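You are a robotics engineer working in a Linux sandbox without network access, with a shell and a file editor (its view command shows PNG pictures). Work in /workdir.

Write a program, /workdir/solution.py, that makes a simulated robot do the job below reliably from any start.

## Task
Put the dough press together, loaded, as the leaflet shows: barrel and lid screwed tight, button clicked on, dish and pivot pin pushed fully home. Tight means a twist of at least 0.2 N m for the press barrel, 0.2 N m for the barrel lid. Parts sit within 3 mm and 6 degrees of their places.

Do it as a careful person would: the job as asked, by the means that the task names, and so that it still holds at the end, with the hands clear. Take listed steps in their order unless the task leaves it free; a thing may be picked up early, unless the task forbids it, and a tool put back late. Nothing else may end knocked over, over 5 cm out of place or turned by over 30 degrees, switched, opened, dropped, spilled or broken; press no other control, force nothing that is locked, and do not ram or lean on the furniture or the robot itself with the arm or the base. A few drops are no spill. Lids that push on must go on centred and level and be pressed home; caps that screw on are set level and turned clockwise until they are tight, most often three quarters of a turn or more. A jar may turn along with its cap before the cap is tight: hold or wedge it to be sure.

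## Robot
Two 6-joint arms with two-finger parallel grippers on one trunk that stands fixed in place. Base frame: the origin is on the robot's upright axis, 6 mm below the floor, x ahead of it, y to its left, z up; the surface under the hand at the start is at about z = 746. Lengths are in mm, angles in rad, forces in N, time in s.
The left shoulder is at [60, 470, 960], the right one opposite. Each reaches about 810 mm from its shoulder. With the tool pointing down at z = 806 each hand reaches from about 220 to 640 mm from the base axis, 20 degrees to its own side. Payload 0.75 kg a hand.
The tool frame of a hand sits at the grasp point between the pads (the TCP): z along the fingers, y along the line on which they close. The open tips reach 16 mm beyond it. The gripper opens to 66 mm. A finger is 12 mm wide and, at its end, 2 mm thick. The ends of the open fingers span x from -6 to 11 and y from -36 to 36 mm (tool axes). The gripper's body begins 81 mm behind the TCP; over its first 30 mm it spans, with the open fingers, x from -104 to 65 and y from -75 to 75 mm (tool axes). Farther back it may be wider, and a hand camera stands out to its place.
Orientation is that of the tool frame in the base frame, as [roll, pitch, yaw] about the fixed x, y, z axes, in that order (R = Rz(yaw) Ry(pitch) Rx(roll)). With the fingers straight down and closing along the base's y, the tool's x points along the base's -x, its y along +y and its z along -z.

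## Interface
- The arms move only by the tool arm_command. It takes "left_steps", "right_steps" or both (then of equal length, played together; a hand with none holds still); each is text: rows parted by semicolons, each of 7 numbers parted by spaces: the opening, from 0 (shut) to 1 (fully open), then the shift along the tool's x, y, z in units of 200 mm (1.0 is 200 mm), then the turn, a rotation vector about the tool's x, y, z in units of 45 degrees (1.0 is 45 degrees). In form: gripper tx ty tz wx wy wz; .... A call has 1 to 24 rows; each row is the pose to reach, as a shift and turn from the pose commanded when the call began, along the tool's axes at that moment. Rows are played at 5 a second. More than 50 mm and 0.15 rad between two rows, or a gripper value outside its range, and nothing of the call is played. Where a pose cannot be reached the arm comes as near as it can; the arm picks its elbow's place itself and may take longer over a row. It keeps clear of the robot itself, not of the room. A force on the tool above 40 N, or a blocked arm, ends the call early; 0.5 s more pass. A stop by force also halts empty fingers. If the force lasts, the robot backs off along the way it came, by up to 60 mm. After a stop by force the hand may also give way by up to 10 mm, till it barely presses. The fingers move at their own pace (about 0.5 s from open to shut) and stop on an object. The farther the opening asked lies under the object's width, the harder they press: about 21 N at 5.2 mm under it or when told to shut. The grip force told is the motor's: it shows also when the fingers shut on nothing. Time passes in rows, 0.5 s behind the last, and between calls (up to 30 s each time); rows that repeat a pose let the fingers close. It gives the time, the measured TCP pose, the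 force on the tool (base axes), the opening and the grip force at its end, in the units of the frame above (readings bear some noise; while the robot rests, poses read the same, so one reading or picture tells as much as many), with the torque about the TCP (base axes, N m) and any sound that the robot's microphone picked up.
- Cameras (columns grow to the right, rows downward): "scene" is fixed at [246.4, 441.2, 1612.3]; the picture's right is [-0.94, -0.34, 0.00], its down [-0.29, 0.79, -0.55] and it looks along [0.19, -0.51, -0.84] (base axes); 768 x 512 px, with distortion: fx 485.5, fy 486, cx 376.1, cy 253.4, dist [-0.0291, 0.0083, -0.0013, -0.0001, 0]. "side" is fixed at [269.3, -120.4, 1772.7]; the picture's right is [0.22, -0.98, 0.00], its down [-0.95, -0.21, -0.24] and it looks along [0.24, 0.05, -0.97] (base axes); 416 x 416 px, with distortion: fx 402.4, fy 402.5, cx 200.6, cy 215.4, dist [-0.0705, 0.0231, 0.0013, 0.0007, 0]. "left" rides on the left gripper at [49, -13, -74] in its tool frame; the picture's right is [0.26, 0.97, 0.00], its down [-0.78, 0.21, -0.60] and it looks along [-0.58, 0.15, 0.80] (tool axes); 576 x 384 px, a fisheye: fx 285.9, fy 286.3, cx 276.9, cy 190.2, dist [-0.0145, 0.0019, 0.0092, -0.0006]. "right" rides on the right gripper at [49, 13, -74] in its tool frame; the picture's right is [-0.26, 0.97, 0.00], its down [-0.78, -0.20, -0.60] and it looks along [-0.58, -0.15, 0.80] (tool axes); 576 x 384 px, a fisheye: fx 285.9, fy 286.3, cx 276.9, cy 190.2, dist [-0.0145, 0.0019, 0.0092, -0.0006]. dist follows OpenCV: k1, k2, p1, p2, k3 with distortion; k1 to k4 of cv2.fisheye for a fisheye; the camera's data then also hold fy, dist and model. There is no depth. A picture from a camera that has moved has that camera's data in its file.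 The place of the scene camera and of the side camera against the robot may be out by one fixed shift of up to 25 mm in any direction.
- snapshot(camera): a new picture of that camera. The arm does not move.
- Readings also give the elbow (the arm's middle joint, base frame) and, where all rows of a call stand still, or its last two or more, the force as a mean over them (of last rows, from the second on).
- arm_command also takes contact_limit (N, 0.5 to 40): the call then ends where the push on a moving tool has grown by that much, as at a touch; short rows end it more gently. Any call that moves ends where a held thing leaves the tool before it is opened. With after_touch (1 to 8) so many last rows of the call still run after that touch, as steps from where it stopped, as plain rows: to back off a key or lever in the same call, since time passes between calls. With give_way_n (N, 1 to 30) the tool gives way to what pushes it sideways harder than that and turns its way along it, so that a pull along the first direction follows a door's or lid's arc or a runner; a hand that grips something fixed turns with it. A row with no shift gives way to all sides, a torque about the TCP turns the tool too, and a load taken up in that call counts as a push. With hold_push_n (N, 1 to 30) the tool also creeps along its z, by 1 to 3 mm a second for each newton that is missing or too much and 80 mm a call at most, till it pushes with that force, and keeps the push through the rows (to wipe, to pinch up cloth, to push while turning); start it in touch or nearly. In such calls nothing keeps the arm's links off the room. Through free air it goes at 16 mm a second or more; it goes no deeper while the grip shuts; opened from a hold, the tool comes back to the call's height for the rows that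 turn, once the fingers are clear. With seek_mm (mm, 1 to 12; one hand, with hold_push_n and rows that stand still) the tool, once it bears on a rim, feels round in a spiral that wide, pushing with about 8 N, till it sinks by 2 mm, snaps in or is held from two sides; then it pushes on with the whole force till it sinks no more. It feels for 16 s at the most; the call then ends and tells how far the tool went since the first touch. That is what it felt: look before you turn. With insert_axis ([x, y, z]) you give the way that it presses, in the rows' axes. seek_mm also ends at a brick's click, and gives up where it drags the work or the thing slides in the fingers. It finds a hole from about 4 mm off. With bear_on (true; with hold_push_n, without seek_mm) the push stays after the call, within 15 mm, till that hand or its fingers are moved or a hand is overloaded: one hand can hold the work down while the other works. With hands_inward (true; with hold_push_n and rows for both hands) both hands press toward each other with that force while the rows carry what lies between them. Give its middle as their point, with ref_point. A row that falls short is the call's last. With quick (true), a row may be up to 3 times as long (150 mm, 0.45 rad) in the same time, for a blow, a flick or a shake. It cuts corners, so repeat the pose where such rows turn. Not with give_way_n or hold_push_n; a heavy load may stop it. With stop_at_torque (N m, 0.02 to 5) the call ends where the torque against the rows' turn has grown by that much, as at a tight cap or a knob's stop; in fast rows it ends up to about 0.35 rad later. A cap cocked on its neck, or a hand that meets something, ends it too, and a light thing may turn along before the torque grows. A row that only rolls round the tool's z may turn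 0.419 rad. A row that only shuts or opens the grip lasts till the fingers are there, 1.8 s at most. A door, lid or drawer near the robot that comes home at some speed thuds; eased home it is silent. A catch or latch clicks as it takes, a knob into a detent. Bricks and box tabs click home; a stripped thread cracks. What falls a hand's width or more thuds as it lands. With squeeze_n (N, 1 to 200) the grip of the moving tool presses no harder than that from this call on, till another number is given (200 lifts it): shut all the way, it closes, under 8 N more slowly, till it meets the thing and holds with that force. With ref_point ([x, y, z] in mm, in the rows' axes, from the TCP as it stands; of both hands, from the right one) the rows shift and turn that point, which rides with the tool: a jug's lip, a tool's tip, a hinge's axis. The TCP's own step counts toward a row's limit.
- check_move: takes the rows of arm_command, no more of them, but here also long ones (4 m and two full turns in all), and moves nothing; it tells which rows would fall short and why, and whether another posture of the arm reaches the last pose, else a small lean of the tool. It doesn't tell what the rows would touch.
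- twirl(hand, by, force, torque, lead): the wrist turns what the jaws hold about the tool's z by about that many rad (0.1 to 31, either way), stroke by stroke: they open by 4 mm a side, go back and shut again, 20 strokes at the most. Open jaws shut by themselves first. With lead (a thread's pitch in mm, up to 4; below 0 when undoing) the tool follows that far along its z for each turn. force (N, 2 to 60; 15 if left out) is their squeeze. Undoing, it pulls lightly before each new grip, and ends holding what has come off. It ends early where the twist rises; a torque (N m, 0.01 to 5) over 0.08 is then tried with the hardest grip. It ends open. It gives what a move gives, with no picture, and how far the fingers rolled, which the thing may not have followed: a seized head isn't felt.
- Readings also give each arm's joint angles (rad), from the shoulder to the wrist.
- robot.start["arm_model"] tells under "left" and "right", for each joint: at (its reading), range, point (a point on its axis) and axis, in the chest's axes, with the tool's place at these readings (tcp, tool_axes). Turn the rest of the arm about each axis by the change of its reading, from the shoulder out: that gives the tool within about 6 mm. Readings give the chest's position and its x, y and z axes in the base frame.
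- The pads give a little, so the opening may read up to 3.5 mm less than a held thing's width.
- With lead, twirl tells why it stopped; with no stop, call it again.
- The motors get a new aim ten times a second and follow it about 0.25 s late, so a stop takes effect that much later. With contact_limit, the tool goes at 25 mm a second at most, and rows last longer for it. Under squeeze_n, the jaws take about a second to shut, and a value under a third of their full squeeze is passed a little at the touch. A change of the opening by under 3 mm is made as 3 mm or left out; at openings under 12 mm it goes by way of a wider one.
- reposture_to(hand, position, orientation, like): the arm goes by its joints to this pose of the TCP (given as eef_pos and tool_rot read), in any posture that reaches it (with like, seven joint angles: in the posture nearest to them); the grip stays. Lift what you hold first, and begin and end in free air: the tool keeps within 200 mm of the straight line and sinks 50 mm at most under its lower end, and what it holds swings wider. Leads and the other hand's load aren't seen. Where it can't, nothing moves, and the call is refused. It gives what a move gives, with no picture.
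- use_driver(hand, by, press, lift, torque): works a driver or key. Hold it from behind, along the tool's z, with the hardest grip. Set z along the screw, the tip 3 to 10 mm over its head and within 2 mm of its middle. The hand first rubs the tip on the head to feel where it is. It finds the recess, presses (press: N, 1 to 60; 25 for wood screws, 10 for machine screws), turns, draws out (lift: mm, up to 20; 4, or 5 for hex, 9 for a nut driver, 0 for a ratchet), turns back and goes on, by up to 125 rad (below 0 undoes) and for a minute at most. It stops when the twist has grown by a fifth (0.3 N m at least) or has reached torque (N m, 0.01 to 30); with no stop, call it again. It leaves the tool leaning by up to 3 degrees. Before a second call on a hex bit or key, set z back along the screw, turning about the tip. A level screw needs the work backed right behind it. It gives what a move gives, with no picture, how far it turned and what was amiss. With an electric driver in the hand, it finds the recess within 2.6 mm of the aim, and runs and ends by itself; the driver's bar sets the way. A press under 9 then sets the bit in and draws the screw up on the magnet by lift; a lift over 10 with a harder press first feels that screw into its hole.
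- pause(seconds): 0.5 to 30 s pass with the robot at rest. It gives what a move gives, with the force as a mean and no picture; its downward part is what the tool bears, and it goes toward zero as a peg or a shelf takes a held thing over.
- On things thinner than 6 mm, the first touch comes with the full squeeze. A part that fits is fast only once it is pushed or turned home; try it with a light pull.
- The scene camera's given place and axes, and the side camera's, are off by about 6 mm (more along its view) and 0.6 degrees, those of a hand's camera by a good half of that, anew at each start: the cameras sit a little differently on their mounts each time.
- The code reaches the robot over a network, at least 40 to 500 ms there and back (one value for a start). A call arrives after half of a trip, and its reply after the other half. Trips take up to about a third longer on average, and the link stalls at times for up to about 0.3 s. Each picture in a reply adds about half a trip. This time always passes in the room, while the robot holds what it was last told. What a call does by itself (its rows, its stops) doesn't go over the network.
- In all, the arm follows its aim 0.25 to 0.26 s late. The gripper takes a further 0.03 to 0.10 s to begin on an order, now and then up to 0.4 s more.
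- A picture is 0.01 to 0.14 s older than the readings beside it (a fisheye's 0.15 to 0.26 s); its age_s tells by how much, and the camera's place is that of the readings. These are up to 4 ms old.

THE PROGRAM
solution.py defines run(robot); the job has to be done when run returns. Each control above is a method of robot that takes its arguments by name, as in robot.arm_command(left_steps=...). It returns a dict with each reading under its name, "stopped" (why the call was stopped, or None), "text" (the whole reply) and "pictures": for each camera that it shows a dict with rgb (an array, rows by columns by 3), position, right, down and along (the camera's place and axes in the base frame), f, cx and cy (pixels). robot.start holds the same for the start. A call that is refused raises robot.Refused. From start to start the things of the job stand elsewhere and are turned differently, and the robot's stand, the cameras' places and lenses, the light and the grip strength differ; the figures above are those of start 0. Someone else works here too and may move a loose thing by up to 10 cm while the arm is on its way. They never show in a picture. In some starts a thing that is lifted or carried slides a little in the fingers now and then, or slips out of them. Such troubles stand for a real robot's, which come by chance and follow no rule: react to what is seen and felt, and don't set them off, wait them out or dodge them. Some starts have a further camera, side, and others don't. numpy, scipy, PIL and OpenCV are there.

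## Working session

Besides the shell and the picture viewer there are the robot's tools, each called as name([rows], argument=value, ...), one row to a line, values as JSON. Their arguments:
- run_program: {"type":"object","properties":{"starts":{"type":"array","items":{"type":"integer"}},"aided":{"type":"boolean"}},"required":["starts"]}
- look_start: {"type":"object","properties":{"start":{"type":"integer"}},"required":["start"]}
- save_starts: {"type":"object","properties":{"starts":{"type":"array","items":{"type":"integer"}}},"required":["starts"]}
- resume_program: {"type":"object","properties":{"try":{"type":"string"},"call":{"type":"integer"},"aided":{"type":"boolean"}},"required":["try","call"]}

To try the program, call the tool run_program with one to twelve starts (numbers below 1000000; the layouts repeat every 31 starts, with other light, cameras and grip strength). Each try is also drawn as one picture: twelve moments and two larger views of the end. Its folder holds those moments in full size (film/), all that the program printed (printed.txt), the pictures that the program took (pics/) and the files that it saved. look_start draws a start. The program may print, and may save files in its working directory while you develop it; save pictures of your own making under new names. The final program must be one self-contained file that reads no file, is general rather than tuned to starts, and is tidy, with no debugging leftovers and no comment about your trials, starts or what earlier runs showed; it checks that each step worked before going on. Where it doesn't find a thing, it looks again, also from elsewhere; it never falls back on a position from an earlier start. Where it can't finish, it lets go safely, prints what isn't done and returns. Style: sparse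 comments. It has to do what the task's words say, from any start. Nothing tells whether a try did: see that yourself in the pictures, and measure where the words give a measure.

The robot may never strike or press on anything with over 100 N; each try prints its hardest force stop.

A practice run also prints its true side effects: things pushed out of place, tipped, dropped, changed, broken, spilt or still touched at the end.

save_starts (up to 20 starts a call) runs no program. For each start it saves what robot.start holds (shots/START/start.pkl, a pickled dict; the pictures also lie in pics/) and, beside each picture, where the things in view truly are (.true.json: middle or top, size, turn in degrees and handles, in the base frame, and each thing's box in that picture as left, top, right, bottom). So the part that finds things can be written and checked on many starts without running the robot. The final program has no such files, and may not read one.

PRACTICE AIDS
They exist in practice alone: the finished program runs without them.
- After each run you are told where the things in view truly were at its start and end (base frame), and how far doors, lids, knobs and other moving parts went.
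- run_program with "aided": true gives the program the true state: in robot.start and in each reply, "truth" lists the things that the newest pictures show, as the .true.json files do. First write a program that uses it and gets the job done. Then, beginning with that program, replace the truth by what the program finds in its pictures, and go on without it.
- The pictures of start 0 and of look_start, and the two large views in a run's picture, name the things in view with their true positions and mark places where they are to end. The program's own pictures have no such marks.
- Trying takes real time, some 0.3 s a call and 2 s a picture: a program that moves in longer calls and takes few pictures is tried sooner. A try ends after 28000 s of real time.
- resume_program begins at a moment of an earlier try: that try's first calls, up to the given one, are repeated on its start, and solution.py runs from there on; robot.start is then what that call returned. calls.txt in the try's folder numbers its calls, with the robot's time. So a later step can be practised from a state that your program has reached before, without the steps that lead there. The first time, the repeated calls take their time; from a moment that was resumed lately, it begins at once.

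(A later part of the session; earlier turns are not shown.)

```bash
cd /workdir && cat tools/pr.py && python3 tools/pr.py 039_start4 lever | cut -c1-220 | head -120
```

```text
"""pr.py RUN step : compact glide/TRUE table"""
import sys,re
t=open(f'/workdir/runs/{sys.argv[1]}/out.txt').read()
i=t.index('===== the '+sys.argv[2]); j=t.find('=====',i+8); lo,hi=(int(v) for v in (sys.argv[3:5] or (0,99999)))
out=[]
for l in t[i:j].split('\n')[1:]:
    if not l or not l.split()[0].isdigit() or not lo<=int(l.split()[0])<=hi: continue
    l=re.sub(r'-?\d+\.\d*',lambda m:f'{float(m[0]):.1f}'.removesuffix('.0') if 'score' not in l else m[0],l); l=re.sub(r' +',' ',l).replace('[ ','[').replace(' ]',']')
    m=re.match(r'(\d+) glide (\w)\w+ (\[.*?\]) miss (\[.*?\]) \[.*?\] F (\[.*?\]) \[.*?\] w (\S+) ?(.*)',l)
    if m: l=f'{m[1]}{m[2]} {m[3]} m{m[4]} F{m[5]} {m[7]}'
    if ' TRUE ' in l: out[-1]+=' T:'+l.split(' TRUE ')[1]
    else: out.append(l[:150])
print('\n'.join(out))
571 DRAW lever right [-30.3 -17.5 0] cost 1.6
572 travel left [380 440 961.6] q [-0.1 -0.2 2.1 -0 1 -0.1] vias 0 miss [0.6 -2 -2] w 9.2 
573 travel right [600.8 -205.7 796.4] q [0.5 0.9 1 -0.1 1 -1.1] vias 0 miss [0.9 -1.2 -0.7] w 65.9 
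574 fit ['lever'] score 0.91 n 187 moved [-2.12 0.63 1.72] [-0.09 -0.03 -0.41]
575r [599.4 -205 792.3] m[0.3 -0.5 -0] F[-12.3 -7.8 0.9] 
576r [606.4 -204.9 762.1] m[-0.6 -0.6 1] F[-12.5 -5.9 1.7] 
577r [608.2 -204.9 754.3] m[2.6 2 2.4] F[-4.6 -1 2.4] 
578 grip right 0 11.8 22.7 
579r [577.9 -222.4 755.3] m[0.9 0.1 0.3] F[13 6.5 -4.8] 
581 grip right 30.2 30 0 
582r [569.3 -222.9 799.6] m[0.2 0.1 1.8] F[10.4 5.7 -2.9] 
582 FETCH lever right tilt -32 cost 1.2 seat 0.3 0.1
583 travel right [581.2 -154.6 799.4] q [0.4 1 1 0.6 1.1 -1.6] vias 0 miss [-0.3 -1 -0.9] w 65.9 
584 fit ['lever'] score 0.88 n 158 moved [3.73 -0.83 -0.31] [-0.29 -0.02 -0.78]
585r [584.7 -155.5 793.1] m[1 0.3 0.2] F[-8.9 -3 2.3] 
586r [584.7 -155.5 762.1] m[0.6 -0.1 0.7] F[-9 -3.9 3] 
587r [584.7 -155.5 754.1] m[1.7 0.1 0] F[-14.1 -6 3.3] 
588 grip right 0 11.5 23 
589r [584.7 -155.5 799.1] m[-0.4 0.1 0.8] F[12.3 5.2 -7.2] 
590 held lever score 0.95 0.64 n 134 moved [-0.44 -0.23 -0.77] [0.03 0.41 0.03]
591 travel right [404.6 64 986.4] q [0.9 0.7 0.9 0.2 1.1 -0.5] vias 0 miss [1.1 1.3 4.2] w 11.5 
592r [404.6 64 971.4] m[-0.1 -1 5.3] F[8.7 13.3 0.5] 
593 held lever score 0.94 0.65 n 127 moved [-0.53 -0.04 0.46] [-0.14 0.13 0.17]
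593 fit ['stand'] score 0 n 0 moved [-0. 0. 0.] [-0. -0. 0.]
593 fit ['stand'] score 0 n 0 moved [-0. 0. 0.] [-0. -0. 0.]
593 TROUBLE Trouble('the stand is not where it was') lay_lever_in>line_up>sight
594l [380 440 961.6] m[-0 -0.8 -1.4] F[7 -0.5 0.2] 
595r [404.6 64 971.4] m[-0.1 -0.1 -2.1] F[-9.1 -11.5 -3.9] 
595 ASIDE lever right -> [340 -105 742.6] cost 1.4 tried 1
597 travel right [326.3 -96.8 798.4] q [1.2 0.7 1.6 -0.7 1.1 2.1] vias 2 miss [-0.3 -0.2 -1.3] w 11.5 
598r [326.3 -96.8 761.4] m[0.5 0.6 -0.5] F[-3.3 -8 1.1] 
599r [326.3 -96.8 750.4] m[2.2 2.5 6.8] F[-2 0.5 9] 
601 grip right 30.2 30.7 0.1 
602r [328.7 -94.3 802.3] m[0.9 -0.4 0.5] F[4.3 7.9 -3.9] 
603 travel right [380 -440 961.6] q [0.1 -0.2 2.1 -0 1 0.1] vias 1 miss [1.7 1.3 -1.9] w 30.7 
604 travel left [246.3 71.5 907.2] q [-1.4 0.2 2 0.9 0.8 -1.7] vias 0 miss [0.2 1.8 -5.5] w 65.9 
605 fit ['stand'] score 0.85 n 601 moved [-1.33 -0.25 0.38] [-0.02 0.18 -0.18]
605 calibration 2 [-0.9 0.7 0.2 5.3 1.8 -3.8 0 -0.1 -0.4 -0.2 -0.2 -0.4 -0.7 -0.4 0.1 -0] [403.2 61.2 731.5 -183.3]
606 travel left [378.5 190.8 907.2] q [-0.4 0.2 2.1 -1 0.8 1.8] vias 0 miss [0.2 0.8 -2.6] w 65.9 
607 fit ['stand'] score 0.89 n 576 moved [-0.92 0.05 -0.17] [-0.32 -0.05 -0.2]
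607 calibration 2.4 [-0.9 0.6 0.1 5.3 1.8 -3.8 0 -0.1 -0.4 -0.2 -0.3 -0.4 -0.7 -0.4 0.1 -0] [402.8 61.5 731.4 -183.4]
608 travel left [380 440 961.4] q [-0.1 -0.2 2.1 -0 1 -0.1] vias 0 miss [-0.4 1.8 -1.3] w 65.9 
609 travel right [389.6 -123.3 913.2] q [0.6 0.3 1.8 0.9 0.8 -1.6] vias 0 miss [0.1 0.6 -0.2] w 65.5 
610 fit ['stand'] score 0.86 n 518 moved [-0.35 0.02 -0.37] [-0.14 0.09 0.05]
610 calibration 0.6 [0.4 -0 -0.2 0.8 -0.2 6.1 0 -0.1 -0.5 -0.4 0.5 0.6 -0.1 0 -0.2 0] [402.8 61.5 731.4 -183.4]
611 travel right [243 -11.3 913.2] q [1.4 0.3 1.8 -0.8 0.8 1.5] vias 0 miss [0.2 -1.2 -0.3] w 65.5 
612 fit ['stand'] score 0.83 n 571 moved [0.08 0.49 -0.26] [0.08 0.21 0.25]
612 calibration 1 [0.4 0.1 -0.2 0.8 -0.2 6.1 0 -0.1 -0.5 -0.4 0.5 0.5 -0.2 0 -0.2 0] [402.9 61.6 731.4 -183.3]
613 travel right [446.4 -134.5 957] q [0.7 0.3 1.5 -0 1 -0] vias 0 miss [-0.8 -0.1 -0.4] w 65.5 
615 travel right [280.6 -106.2 994.5] q [1 0.2 1.5 -0 1.4 -0] vias 0 miss [0.7 0.2 -0.3] w 65.5 
617 travel right [281.1 -226.3 1000.4] q [0.8 -0 1.8 0 1.4 0.3] vias 0 miss [-0.1 -0.6 -0.3] w 65.5 
619 travel right [463.7 -231.8 980.8] q [0.5 0.3 1.4 -0.1 1.3 0.2] vias 0 miss [-0 -0.3 -0.3] w 65.5 
621 travel right [464.1 -374.4 980.8] q [0.2 0.1 1.7 -0 1.2 0.2] vias 0 miss [-0.5 -0.8 -0.6] w 65.5 
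623 travel right [282.9 -374.1 1000.4] q [0.4 -0.3 2.1 0 1.4 0.3] vias 0 miss [-1.1 -0.1 -0.9] w 65.5 
625 travel right [380 -440 961.4] q [0.1 -0.2 2.1 -0 1 0.1] vias 0 miss [-0.3 -0.4 -0.8] w 65.5 
626 travel left [448.5 131.9 949.5] q [-0.7 0.4 1.5 -0 1 -0] vias 0 miss [-1.2 0.5 -6.6] w 65.9 
628 travel left [280.6 105.1 986.3] q [-1 0.2 1.5 -0.1 1.4 -0] vias 0 miss [0.5 -0.7 1.5] w 65.9 
630 travel left [280.9 225.6 992.2] q [-0.8 -0 1.8 -0.1 1.4 -0.3] vias 0 miss [0.1 -0.8 0.2] w 65.9 
632 travel left [465.4 230.6 972.9] q [-0.5 0.3 1.4 -0 1.2 -0.3] vias 0 miss [-0.7 1 -4.8] w 65.9 
634 travel left [466.1 373.7 972.9] q [-0.2 0.1 1.7 -0 1.1 -0.2] vias 0 miss [0 -0.7 -1.7] w 65.9 
636 travel left [283 373.4 992.2] q [-0.4 -0.3 2.1 -0.1 1.4 -0.3] vias 0 miss [2.3 -0 -0.7] w 65.9 
637 fit ['lever'] score 0.70 n 150 moved [1.5 3.77 -0.8] [0.07 -0.09 -0.18]
637 fit ['lever'] score 0.73 n 120 moved [-0.28 0.59 -0.19] [-0. -0.05 -0.01]
637 fit ['lever'] score 0.78 n 141 moved [0.51 0.47 0.35] [0.03 -0.02 -0.29]
637 LOCATE lever [341.5 -101.23] merit 0.53 score 0.74 others []
637 fit ['cradle'] score 0.85 n 201 moved [0.35 -1.18 0.3] [0.05 -0.08 -0.01]
637 fit ['cradle'] score 0.80 n 183 moved [0.1 0.46 -0.13] [-0.05 -0.01 -2.8]
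637 fit ['cradle'] score 0.88 n 200 moved [0.68 0.31 -0.03] [-0. -0.11 0.29]
637 LOCATE cradle [326.99 -196.33] merit 0.54 score 0.84 others []
637 fit ['pin'] score 0.73 n 36 moved [-0.43 0.79 -0.37] [-0. -0.01 0.57]
637 fit ['pin'] score 0.73 n 37 moved [0.15 -0.48 -0.53] [-0. -0.02 -0.55]
637 fit ['pin'] score 0.90 n 52 moved [0.12 0.99 0.44] [-0.02 -0.07 -0.07]
637 LOCATE pin [327.68 -195.44] merit 0.47 score 0.79 others []
637 FETCH lever right tilt -32 cost 1.2 seat 0.3 0.1
638 travel left [380 440 961.4] q [-0.1 -0.2 2.1 -0 1 -0.1] vias 0 miss [-0.4 2.1 -2.7] w 65.9 
639 travel right [328.3 -93.6 798.4] q [1.2 0.7 1.6 -0.7 1.1 2] vias 1 miss [0.6 2.5 2.4] w 65.5 
640 fit ['lever'] score 0.90 n 159 moved [1.35 -1. -0.84] [0.01 0.07 0.17]
641r [329.7 -94.6 791.6] m[0.2 0.7 0.8] F[0.4 3.5 3.6] 
642r [329.7 -94.6 760.6] m[0.5 -0.5 -0.4] F[-2.9 -7 3.5] 
643r [329.7 -94.6 752.6] m[1.8 -0.1 0.7] F[1.9 3.5 1.9] 
644 grip right 0 11.5 22.9 
645r [329.7 -94.6 797.6] m[-1.4 0.1 0.3] F[3.1 4.7 -5.8] 
646 held lever score 0.92 0.63 n 135 moved [0.38 -0.19 -1.81] [0.85 0.6 -0.35]
648 travel right [403.9 65.7 985.8] q [0.9 0.7 0.9 0.2 1.1 -0.5] vias 2 miss [-0.5 0.6 -0.4] w 11.5 
649r [403.9 65.7 970.8] m[0.5 -0.1 0.5] F[1.5 2.8 1.7] 
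650 held lever score 0.90 0.63 n 129 moved [0.21 -0.02 0.05] [-0.39 0.06 0.37]
650 fit ['stand'] score 0 n 0 moved [0. 0. 0.] [-0. -0. 0.]
650 fit ['stand'] score 0 n 0 moved [0. 0. 0.] [-0. -0. 0.]
650 TROUBLE Trouble('the stand is not where it was') lay_lever_in>line_up>sight
651l [380 440 961.4] m[-0.1 0.8 -0.3] F[1.2 -0.1 -4.4] 
652r [403.9 65.7 970.8] m[0.5 -0.1 -2.1] F[-8.7 -10.9 -5.1] 
652 ASIDE lever right -> [340 -105 742.4] cost 1.4 tried 1
654 travel right [328.1 -97.9 797.9] q [1.2 0.7 1.6 -0.7 1.1 2.1] vias 2 miss [0.7 -2.2 -1.4] w 11.5 
655r [328.1 -97.9 760.9] m[0.4 -0.9 0.3] F[-3.5 -7.6 1.1] 
656r [328.1 -97.9 749.9] m[2.2 3.5 3] F[-1.9 -2 5] 
658 grip right 30.2 30.7 0 
659r [329.9 -93.7 797.9] m[0.4 1.7 -0.9] F[3.1 8.9 -3.9] 
660 travel right [380 -440 961.4] q [0.1 -0.2 2.1 -0 1 0.1] vias 1 miss [-0 0.2 0.1] w 30.7 
661 travel left [245.1 72.3 907] q [-1.4 0.2 2 0.9 0.8 -1.7] vias 0 miss [-0.8 1.4 -3.4] w 65.9 
662 fit ['stand'] score 0.85 n 592 moved [-0.32 -0.66 0.49] [-0.06 0.2 -0.09]
662 calibration 1.7 [-0.9 0.6 0.2 5.3 1.8 -3.8 0 -0.1 -0.4 -0.3 -0.3 -0.4 -0.7 -0.5 0.1 -0] [402.8 61.5 731.4 -183.3]
663 travel left [377.4 191.5 907] q [-0.4 0.2 2.1 -1 0.8 1.8] vias 0 miss [-0.8 -1.5 1.1] w 65.9 
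664 fit ['stand'] score 0.88 n 593 moved [-0.34 0.01 -0.29] [-0.2 -0. -0.16]
664 calibration 1.1 [-0.9 0.6 0.1 5.3 1.7 -3.8 0 -0.1 -0.4 -0.3 -0.3 -0.4 -0.7 -0.5 0.1 -0] [402.8 61.6 731.2 -183.4]
665 travel left [380 440 961.2] q [-0.1 -0.2 2.1 -0 1 -0.1] vias 0 miss [-0.5 0.6 -0.3] w 65.9 
666 travel right [389.6 -123.2 913.1] q [0.6 0.3 1.8 0.9 0.8 -1.6] vias 0 miss [0.3 -2.8 -2.9] w 65.5 
667 fit ['stand'] score 0.84 n 508 moved [0.24 -0.17 -0.09] [-0.13 -0.02 0.04]
667 calibration 0.3 [0.4 0.1 -0.2 0.8 -0.2 6.1 0 -0.1 -0.5 -0.4 0.5 0.6 -0.1 0 -0.2 0] [402.8 61.6 731.3 -183.3]
668 travel right [243 -11.2 913.1] q [1.4 0.3 1.8 -0.8 0.8 1.5] vias 0 miss [-1 0.2 -1.1] w 65.5 
669 fit ['stand'] score 0.83 n 569 moved [0.14 0.27 0.13] [0.02 0.14 0.19]
669 calibration 0.4 [0.4 0.1 -0.2 0.8 -0.2 6.1 0 -0.1 -0.5 -0.4 0.5 0.6 -0.1 0 -0.3 0] [402.9 61.6 731.3 -183.3]
670 travel right [380.5 -160.7 956.9] q [0.8 0.1 1.8 -0 0.9 -0] vias 0 miss [-0.3 0.6 0.4] w 65.5 
672 travel right [216.8 -132 994.4] q [1.1 0.1 1.7 -0 1.4 -0] vias 0 miss [1.4 -0.7 -0.8] w 65.5 
674 travel right [211.5 -249.7 1000.3] q [0.9 -0.2 2 0 1.4 0.4] vias 0 miss [-0.2 1.2 1] w 65.5 
676 travel right [393.9 -253.4 980.7] q [0.6 0.1 1.8 -0.1 1.2 0.3] vias 0 miss [-1.1 -1.5 0.1] w 65.5 
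678 travel right [394.2 -394.1 980.7] q [0.2 -0.1 2 -0 1.1 0.2] vias 0 miss [-0.2 -0.3 1.4] w 65.5 
680 travel right [212.9 -394.1 1000.3] q [0.4 -0.6 2.3 0 1.5 0.3] vias 0 miss [-0.8 -0.5 -0.1] w 65.5 
682 travel right [380 -440 961.3] q [0.1 -0.2 2.1 -0 1 0.1] vias 0 miss [-1.5 -0.9 -0.3] w 65.5 
683 travel left [382.5 158 949.4] q [-0.8 0.1 1.8 -0 0.9 -0] vias 0 miss [-1.9 0.8 -2.7] w 65.9 
685 travel left [216.6 131 986.2] q [-1.1 0.1 1.7 -0.1 1.3 -0] vias 0 miss [-0.9 -0.6 -0.7] w 65.9 
```

```bash
cd /workdir && cat src/k_steps.py src/i_sight.py
```

```text
# ---------------------------------------------------------------- fitting a part to the press

SEATS = {DISH: shift(0, -23.6, 16.1), DIE: shift(z=65.3), BARREL: shift(z=100), DOUGH: shift(z=80), PLUNGER: shift(z=120.5),
         LID: shift(z=131.7), BUTTON: shift(z=169.3), LEVER: PIVOT @ inv(LEVER_HOLE), PIN: PIVOT @ rz(np.pi / 2) @ shift(-5)}
# Offsets from the seat, in the stand's frame: where the part is brought to, where it meets the press, where it is let go.
WAYS = {thing: np.outer(heights, UP) for thing, heights in (
    (DIE, (34, 4, 0)), (BARREL, (48, 18, 4)), (DOUGH, (88, 58, 30)), (PLUNGER, (48, 18, 0)), (LID, (76, 46, 5)),
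    (BUTTON, (39, 9, 0)), (LEVER, (50, 21, 0)))}
WAYS[DISH] = np.array([(0, -78, 38), (0, -66, 3), (0, -18, -2)])
WAYS[PIN] = np.array([(0, -55, 20), (0, -34, 0), (0, 0, 0)])
POKES = {DISH: pinches((0, -62, 11), (90, 270), TILTS[:3]), BUTTON: pinches((0, 0, 21), range(0, 360, 15), TILTS[:2]),
         PIN: pinches((-32, 0, 0), [0], TILTS[1:6])}
INWARD = np.array([0., 1., 0.])


def seating(bench, thing):
    """Gives a function of arm and grasp that tells the cost and the tool pose of seating the part; and the least cost."""
    ends = [end for end in (np.eye(4), FLIP) if end[2, 2] not in bench.wrong_ends[-1:]] if thing is BARREL else [np.eye(4)]
    seats, way = np.concatenate([bench.stand @ SEATS[thing] @ end @ thing.twins for end in ends]), WAYS[thing] @ bench.stand[:3, :3].T
    known = {(arm, id(grasp)): best_tool(bench, arm, thing, grasp, seats, way) for arm, grasp in itertools.product(bench.arms, thing.grasps)}
    return lambda arm, grasp: known[arm, id(grasp)], min(map(first, known.values()))


def handy(bench, thing):
    """What a spot on the table should be like to bring the part from there to its seat."""
    seated, least = seating(bench, thing)
    return [(LANE, bench.stand)], (320, 0), lambda *grip: 2 * (seated(*grip)[0] - least) if least < np.inf else 0


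def put_by(bench, arm):
    takes, wishes = [(0, arm, arm.grasp)], handy(bench, arm.held)
    try:
        _, spot = find_spot(bench, arm.held, takes, *wishes)
    except Blocked:
        _, spot = find_spot(bench, arm.held, takes, *wishes[:2])
    set_down(bench, arm, spot)


def fetch(bench, thing):
    """Picks the part up with a grasp that suits its seat, if need be by way of a better place on the table.

    Gives the arm, and the seat turned as suits that arm.
    """
    seated, least = seating(bench, thing)
    for patience in (4, 8, 16, 99, 99):
        takes = grips(bench, thing, bench.loose[thing])
        cost, *take = min(((cost + 2 * seated(*take[:2])[0], *take) for cost, *take in takes), key=first, default=[np.inf])
        if cost < 2 * least + patience:
            arm, grasp, _ = take
            note('FETCH', thing.name, arm.side, 'tilt', deg(np.arctan2(grasp[2, 0], -grasp[2, 2])), 'cost', cost, 'seat', seated(arm, grasp)[0], least)  #D
            pick(bench, thing, *take)
            return arm, inv(bench.stand) @ seated(arm, grasp)[1] @ inv(grasp)
        try:
            if takes:
                set_aside(bench, thing, *handy(bench, thing))
            else:
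                draw_nearer(bench, thing)
        except Blocked:
            if cost == np.inf or thing not in bench.loose:
                raise
    raise Blocked(f'no way to bring the {thing.name} to its place')


def sight(bench, arm):
    """Measures the held part and the press in one picture; gives the stand's pose as this arm must take it here."""
    view = View(bench, arm)
    if arm.held:
        view.find_held()
    for spread in ((1.5, 1.5, 1.5, .35, .35, .35), (6, 6, 2, .4, .4, 4)):
        fit = view.find_press(spread)
        if fit.score > .5:
            return fit.world
    raise Trouble('the stand is not where it was')


def line_up(bench, arm, seat):
    """Brings the held part to rest just short of where it meets the press; gives the tool pose that would seat it."""
    start, entry, end = WAYS[arm.held]
    back = unit(entry - end)
    bench.travel(arm, carrying(arm, bench.stand @ moved(seat, start)))
    arm.haven = carrying(arm, bench.stand @ moved(seat, entry + 14 * back))
    arm.glide(arm.haven, 6, .6)
    for gap in (9, 4):
        stand = sight(bench, arm)
        arm.glide(carrying(arm, stand @ moved(seat, entry + gap * back)), 2, .6)
    arm.glide(carrying(arm, stand @ moved(seat, entry + 2 * back)), 2, .6)
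    tell(arm.held)  #D
    return carrying(arm, stand @ seat)


def press_home(arm, way, firmness, most):
    """Pushes on till the tool stays firmness mm behind its aim."""
    start = arm.tool(arm.aim)
    for depth in np.arange(2.5, most, 2.5):
        behind = -arm.glide(moved(start, way * depth), 2) @ way
        tell(*[arm.held] * bool(arm.held))  #D
        if behind > firmness:
            break


@contextlib.contextmanager
def poking(bench, thing, way, short):
    """Sets an arm's fingertips before a part that is up to short mm from its seat, and takes them away afterwards."""
    offsets = np.array([30 * UP, 0 * UP, 8 * way]) - (short + 8) * way
    cost, arm, touch = min(((best_tool(bench, arm, thing, touch, [bench.stand @ SEATS[thing]], offsets @ bench.stand[:3, :3].T)[0], arm, touch)
                            for arm, touch in itertools.product(bench.arms, POKES[thing])), key=first)
    if cost == np.inf:
        raise Blocked(f'the {thing.name} is out of reach')
    arm.opening, touch = OPEN / 2, SEATS[thing] @ touch
    bench.travel(arm, bench.stand @ moved(touch, offsets[0]))
    stand, arm.opening = sight(bench, arm), thing.width / 3
    for offset in (offsets[1] + 12 * UP, offsets[1], -3 * way):
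        arm.glide(stand @ moved(touch, offset), 4, .3)
    yield arm
    arm.glide(stand @ moved(touch, -8 * way), 4)
    arm.glide(arm.haven, 10, .3)


def inspect(bench, thing, spread, tilts=(50, 40, 30)):
    """Looks at a fitted part from beside the column; gives its pose in the stand's frame."""
    def askew(arm, azimuth):
        return abs(np.cos(arm.bearing(bench.stand[:, 3]) + rad(azimuth) - heading(bench.stand))) + abs(azimuth) / 100

    seat, sides = bench.fitted[thing], sorted(itertools.product(bench.arms, (0, -20, 20, -40, 40)), key=lambda side: askew(*side))
    views = (view for tilt in tilts for arm, azimuth in sides
             for view in views_of(bench, place(bench.stand @ seat, thing.middle), [(azimuth, tilt, 200)], [arm]))
    missing = False
    for view in itertools.islice(views, 3):
        stand = view.find(STAND.shape, bench.stand, (4, 4, 2, .4, .4, 4), shift(20, 0, 60), [STAND])
        if stand.score > .55:
            bench.calibration.disturb(2, .03)
            bench.calibration.update(view.arm, stand)
            fit, missing = view.find(thing.shape, stand.world @ seat, spread, frame(seat.T, thing.middle), [thing]), True
            if fit.score > .5:
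                pose = inv(stand.world) @ fit.world
                note('SEEN', thing.name, place(pose - seat, thing.middle), deg(untwist(pose @ inv(seat))[3:]), fit.score); tell(thing, STAND)  #D
                return pose
    if missing:
        unfit(bench, thing, seat)
    raise Trouble('the stand is not where it was')


def offset_seen(bench, thing, *looks):
    return place(inspect(bench, thing, *looks) - bench.fitted[thing], thing.middle)


def unfit(bench, thing, pose):
    bench.loose[thing] = bench.stand @ pose
    del bench.fitted[thing]
    raise Trouble(f'the {thing.name} is not in its place')


def let_go(bench, arm, seat, way=None):
    thing = arm.held
    bench.fitted[thing] = seat @ rz(heading(arm.grasp @ arm.hold) if thing is DIE else 0)
    release(arm, thing.opening, way)
    tell(thing)  #D


def lower(bench, thing, *depths):
    """Sets a round part down along the press's axis, unless it is there already."""
    if thing not in bench.fitted:
        arm, seat = fetch(bench, thing)
        if not feed(arm, line_up(bench, arm, seat), -UP, 0 * UP, *depths) and thing is not DIE:
            raise Trouble(f'the {thing.name} does not go in')
        let_go(bench, arm, seat)


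def screwing(bench, height):
    """The cost, the arm and the tool's pose in the stand's frame halfway through a stroke."""
    options = [(arm, aimed(UP * height, rad(azimuth), 0)) for arm in bench.arms for azimuth in (0, 180)]
    return min(((strain(arm, bench.stand @ moved(rz(rad([40, -40, 0])) @ tool, np.outer([0, 0, 30], UP))).max(), arm, tool)
                for arm, tool in options), key=first)


def tighten(arm):
    """Raises the twist little by little; tells whether it became high or stayed so."""
    twists = []
    for least in (-1, 0, .1, .15, .2, .2, .2):
        arm.send([arm.order + np.eye(6)[5] * .03] * 2)
        twists.append(arm.torque)
        if not least < arm.torque < .45:
            break
    note('TIGHTEN', np.array(twists), arm.width)  #D
    return arm.torque >= .45 or min(twists[-3:]) > .32


def rise_of(bench, thing):
    return offset_seen(bench, thing, (1, 1, 5, 1, 1, .1))[2]


def screw(bench, thing):
    """Turns a part clockwise, in strokes that keep the fingers off the column; tells whether it came tight."""
    seat, rise = bench.fitted[thing], np.clip(rise_of(bench, thing), 0, 9)
    _, arm, middle = screwing(bench, place(seat, thing.points)[:, 2].max() + 7)
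    arm.opening = OPEN
    bench.travel(arm, bench.stand @ shift(z=rise + 30) @ middle)
    arm.glide(bench.stand @ shift(z=rise + 22) @ middle, 5, .4)
    try:
        bench.fitted[thing] = moved(seat, rise * UP)
        start, tight = sight(bench, arm) @ rz(rad(40)) @ middle, False
    finally:
        bench.fitted[thing] = seat
    arm.glide(shift(z=rise + 10) @ start, 12, .4)
    for height in np.arange(rise, -2.6, -.55):
        arm.settle(shift(z=max(height, 0)) @ start, 14)
        arm.grip(0)
        if not thing.fills(arm.width):
            raise Trouble(f'the grip missed the {thing.name}')
        try:
            arm.follow([arm.aim + np.eye(6)[5] * rad(angle) for angle in range(4, 73, 4)], stop_at_torque=.24)
            note('stroke', arm.torque, arm.width)  #D
            tight = arm.torque > .2 and tighten(arm)
        except Stopped:
            tight = tighten(arm)
        tell(thing, STAND)  #D
        if tight:
            break
        arm.relax()
        arm.grip(OPEN)
    release(arm, OPEN)
    if tight and rise_of(bench, thing) > 1.5:
        raise Trouble(f'the {thing.name} is not screwed home')
    return tight


# ---------------------------------------------------------------- the steps of the leaflet

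def slide_dish_in(bench):
    if DISH not in bench.fitted:
        arm, seat = fetch(bench, DISH)
        tool = line_up(bench, arm, seat)
        for offset in ((0, -54, -2), WAYS[DISH][2]):
            arm.glide(moved(tool, bench.stand[:3, :3] @ offset), 4)
        let_go(bench, arm, seat)
    for firmness in (4, 7, 10):
        with poking(bench, DISH, INWARD, 22) as arm:
            press_home(arm, bench.stand[:3, 1], firmness, 2 * firmness + 8)
        if abs(offset_seen(bench, DISH, (2, 6, 1, .5, .5, 2), (15, 28, 5))[1:]).max() < 1.3:
            return
    raise Trouble('the dish does not go home')


def seat_die(bench):
    lower(bench, DIE, 1.5, 2)
    offset = offset_seen(bench, DIE, (1.5, 1.5, 2, 1.5, 1.5, 20), (12, 22, 2))
    if norm(offset) > 2.5:
        unfit(bench, DIE, moved(bench.fitted[DIE], offset))


def screw_barrel_on(bench):
    """Only one end takes the thread; where the barrel slides right down or turns freely, it is turned over."""
    for _ in range(3):
        if BARREL not in bench.fitted:
            arm, seat = fetch(bench, BARREL)
            tool, foot = line_up(bench, arm, seat), -38 * seat[2, 2] * UP
            if not feed(arm, tool, -UP, foot, 2.5, 12):
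                raise Trouble('the barrel does not go on')
            if (arm.tool() - tool)[2, 3] < 3 and len(bench.wrong_ends) != 1 and feed(arm, arm.haven, UP, foot, 6):
                bench.wrong_ends.append(np.sign(seat[2, 2]))
                put_by(bench, arm)
                continue
            let_go(bench, arm, seat)
        if screw(bench, BARREL):
            return
        seat = bench.fitted.pop(BARREL)
        bench.loose[BARREL] = bench.stand @ seat
        bench.wrong_ends.append(np.sign(seat[2, 2]))
    raise Trouble('the barrel does not come tight')


def load_dough(bench):
    lower(bench, DOUGH, 34, 45)


def insert_plunger(bench):
    lower(bench, PLUNGER, 4, 7)
    offset = offset_seen(bench, PLUNGER, (1, 1, 8, 2, 2, .1))
    if offset[2] > 6:
        unfit(bench, PLUNGER, moved(bench.fitted[PLUNGER], offset))


def screw_lid_on(bench):
    lower(bench, LID, 7.5, 9)
    if not screw(bench, LID):
        raise Trouble('the lid does not come tight')


def click_button_on(bench):
    """The push goes through the dough, which bears a brief one without a dent."""
    def clicked():
        return any('snap' in arm.heard for arm in bench.arms)

    lower(bench, BUTTON, 4, 5.5)
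    inspect(bench, BUTTON, (1.5, 1.5, 3, 2, 2, .1))
    with poking(bench, BUTTON, -UP, 5) as arm:
        for depth in (22, 28, 35, 42):
            if not clicked():
                arm.jab(-depth * UP)
                note('JAB', depth, arm.heard); tell(PLUNGER)  #D
    if not clicked():
        raise Trouble('the button does not click')


def lay_lever_in(bench):
    if LEVER not in bench.fitted:
        arm, seat = fetch(bench, LEVER)

        def watch():
            return carrying(arm, sight(bench, arm) @ shift(-2) @ seat)

        if not feed(arm, line_up(bench, arm, shift(-2) @ seat), -UP, LEVER_HOLE[:3, 3], 8, lead=4.5, watch=watch):
            raise Trouble('the lever does not go in')
        tool = watch()
        for along, height in ((2, 3), (5, 2), (6, 0), (5, -3)):
            arm.glide(moved(tool, bench.stand[:3, 0] * along + UP * height), 2)
        let_go(bench, arm, seat)
    pose = inspect(bench, LEVER, (3, .7, 2, .3, 2, 1))
    if norm((pose @ LEVER_HOLE - PIVOT)[::2, 3]) > 2.5:
        unfit(bench, LEVER, pose)


def push_pin_home(bench):
    way = bench.stand[:3, 1]
    if PIN not in bench.fitted:
        arm, seat = fetch(bench, PIN)
        if not feed(arm, line_up(bench, arm, seat), way, (25, 0, 0), 2, 3, 7):
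            raise Trouble('the pin does not go in')
        press_home(arm, way, 7, 9)
        let_go(bench, arm, seat, 20 * UP - 20 * way)
    for firmness in (8, 11, 14):
        short = -offset_seen(bench, PIN, (.7, 4, .7, 1, .1, 1), (5, 18, 30))[1]
        if short < 1.2:
            return
        with poking(bench, PIN, INWARD, short) as arm:
            press_home(arm, way, firmness, 2 * firmness)
    raise Trouble('the pin does not go home')
# ---------------------------------------------------------------- measuring with the hand cameras

class View:
    """A new picture from an arm's camera."""

    def __init__(self, bench, arm):
        self.bench, self.arm, self.q = bench, arm, arm.q
        self.picture = Picture(bench.robot.snapshot(camera=arm.side)['pictures'][arm.side])
        self.hand = [(finger_solids(arm.width), inv(arm.mount))]
        self.fits = []  #D
        LOG.append(('snap', arm.side, CALLS[0], dict(self.picture.data), arm.q, arm.width, arm.mount, self.camera, self.fits, dict(TRUTH)))  #D

    @property
    def camera(self):
        return self.arm.camera(self.q)

    def blockers(self, without):
        arm, back = self.arm, inv(self.camera)
        held = [(arm.held.shape, inv(arm.mount) @ arm.hold)] if arm.held else []
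        return self.hand + held + [(thing.shape, back @ pose) for thing, pose in self.bench.poses(without).items()]

    def find(self, shape, pose, spread, basis=np.eye(4), without=(), wide=True):
        """Fits the shape near a pose; the fit's world is where it was found."""
        guess = Guess(shape, inv(self.camera) @ pose, spread, basis, self.blockers(without))
        fit = search(self.picture, guess) if wide else Fit(self.picture, guess)
        fit.world = self.camera @ fit.pose
        self.fits.append(record(fit))  #D
        note('  fit', [t.name for t in without][:1], 'score', fit.score, 'n', fit.count, 'moved', fit.world[:3, 3] - pose[:3, 3], deg(untwist(fit.world @ inv(pose))[3:]))  #D
        return fit

    def find_press(self, spread, wide=True):
        """Fits the stand together with what is fitted to it."""
        return self.find(self.bench.press, self.bench.stand, spread, shift(20, 0, 60), [STAND, *{BARREL, LID} & set(self.bench.fitted)], wide)

    def find_held(self):
        """Measures how the held thing sits in the fingers; it is taken to have slid only where that fits clearly better."""
        arm, fit = self.arm, None
        tries = [(0, (2.5, .7, 2.5, 1, 1, 1))] + [(sunk, (6, .7, 6, 3, 12, 3)) for sunk in ((0, 14, 28) if arm.held is BARREL else [0])]
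        for sunk, spread in tries:
            hold = moved(arm.hold, -sunk * arm.tool()[2, :3])
            other = search(self.picture, Guess(arm.held.shape, inv(arm.mount) @ hold, spread, inv(hold) @ PAD, self.hand))
            if fit is None or other.merit > fit.merit + .04:
                fit = other
        change = untwist(inv(PAD) @ arm.mount @ fit.pose @ inv(arm.hold) @ PAD)  #D
        note('  held', arm.held.name, 'score', fit.score, fit.merit, 'n', fit.count, 'moved', change[:3], deg(change[3:]))  #D
        self.fits.append(record(fit))  #D
        if fit.score > .45:
            arm.hold = arm.mount @ fit.pose


def gazing(arm, point, azimuth, tilt, distance, roll=0.):
    """A tool pose from which the camera sees the point beyond the fingertips."""
    tool = aimed((0, 0, 0), arm.bearing(point) + rad(azimuth), rad(tilt), rad(roll))
    return frame(tool, point - place(tool @ arm.mount @ rx(rad(15)), UP * distance))


def view_from(bench, arm, pose, room=20):
    """Takes a picture from the tool pose, if the arm can get there."""
    if bench.clearance(arm, arm.solve(pose), OPEN, bench.poses(), floor=30) < room:
        return None
    arm.opening = OPEN
    try:
        bench.travel(arm, pose)
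    except Blocked:
        return None
    return View(bench, arm)


def views_of(bench, point, gazes, arms):
    for arm, gaze in itertools.product(arms, gazes):
        view = view_from(bench, arm, gazing(arm, point, *gaze))
        if view:
            yield view


STAND_GAZES = ((0, 45, 300, 0), (35, 40, 280, 0), (-35, 40, 280, 0), (0, 15, 330, 60), (0, 20, 330, -60),
               (20, 55, 280, -40), (-20, 55, 280, 40), (0, 30, 380, 30), (0, 40, 380, -30))


def measure_stand(bench, arms, count, spread=20):
    """Looks at the stand from several sides; this also calibrates the arm. Gives up after three misses."""
    taken = []
    for view in views_of(bench, place(bench.stand, (25, 0, 70)), STAND_GAZES, arms):
        fit = view.find_press(np.array([1, 1, 1, .25, .25, .4]) * (spread if sum(taken) < 2 else 6))
        taken.append(fit.score > .55 and bench.calibration.update(view.arm, fit))
        note('  calibration', getattr(bench.calibration, 'surprise', 0.), view.arm.errors, bench.calibration.state[32:])  #D
        if sum(taken) == count or len(taken) - sum(taken) == 3:
            break
    return sum(taken) >= min(count, 3) and taken[-1]


def find_near(view, thing, pose, spread, wide=True):
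    """Fits a thing that lies within some spreads of the pose."""
    shape = thing.shape + (placed(PIN.shape, IN_CRADLE) if thing is CRADLE else [])
    turning = 25 if thing is DIE else .1 if thing.spins_at(pose) else spread * min(2, 100 / thing.radius)
    fit = view.find(shape, pose, (spread, spread, 2, .4, .4, turning), frame(pose.T, 0), [thing] + [PIN] * (thing is CRADLE), wide)
    fit.world = frame(rz(heading(fit.world @ inv(pose))) @ pose, fit.world[:3, 3])
    return fit
```

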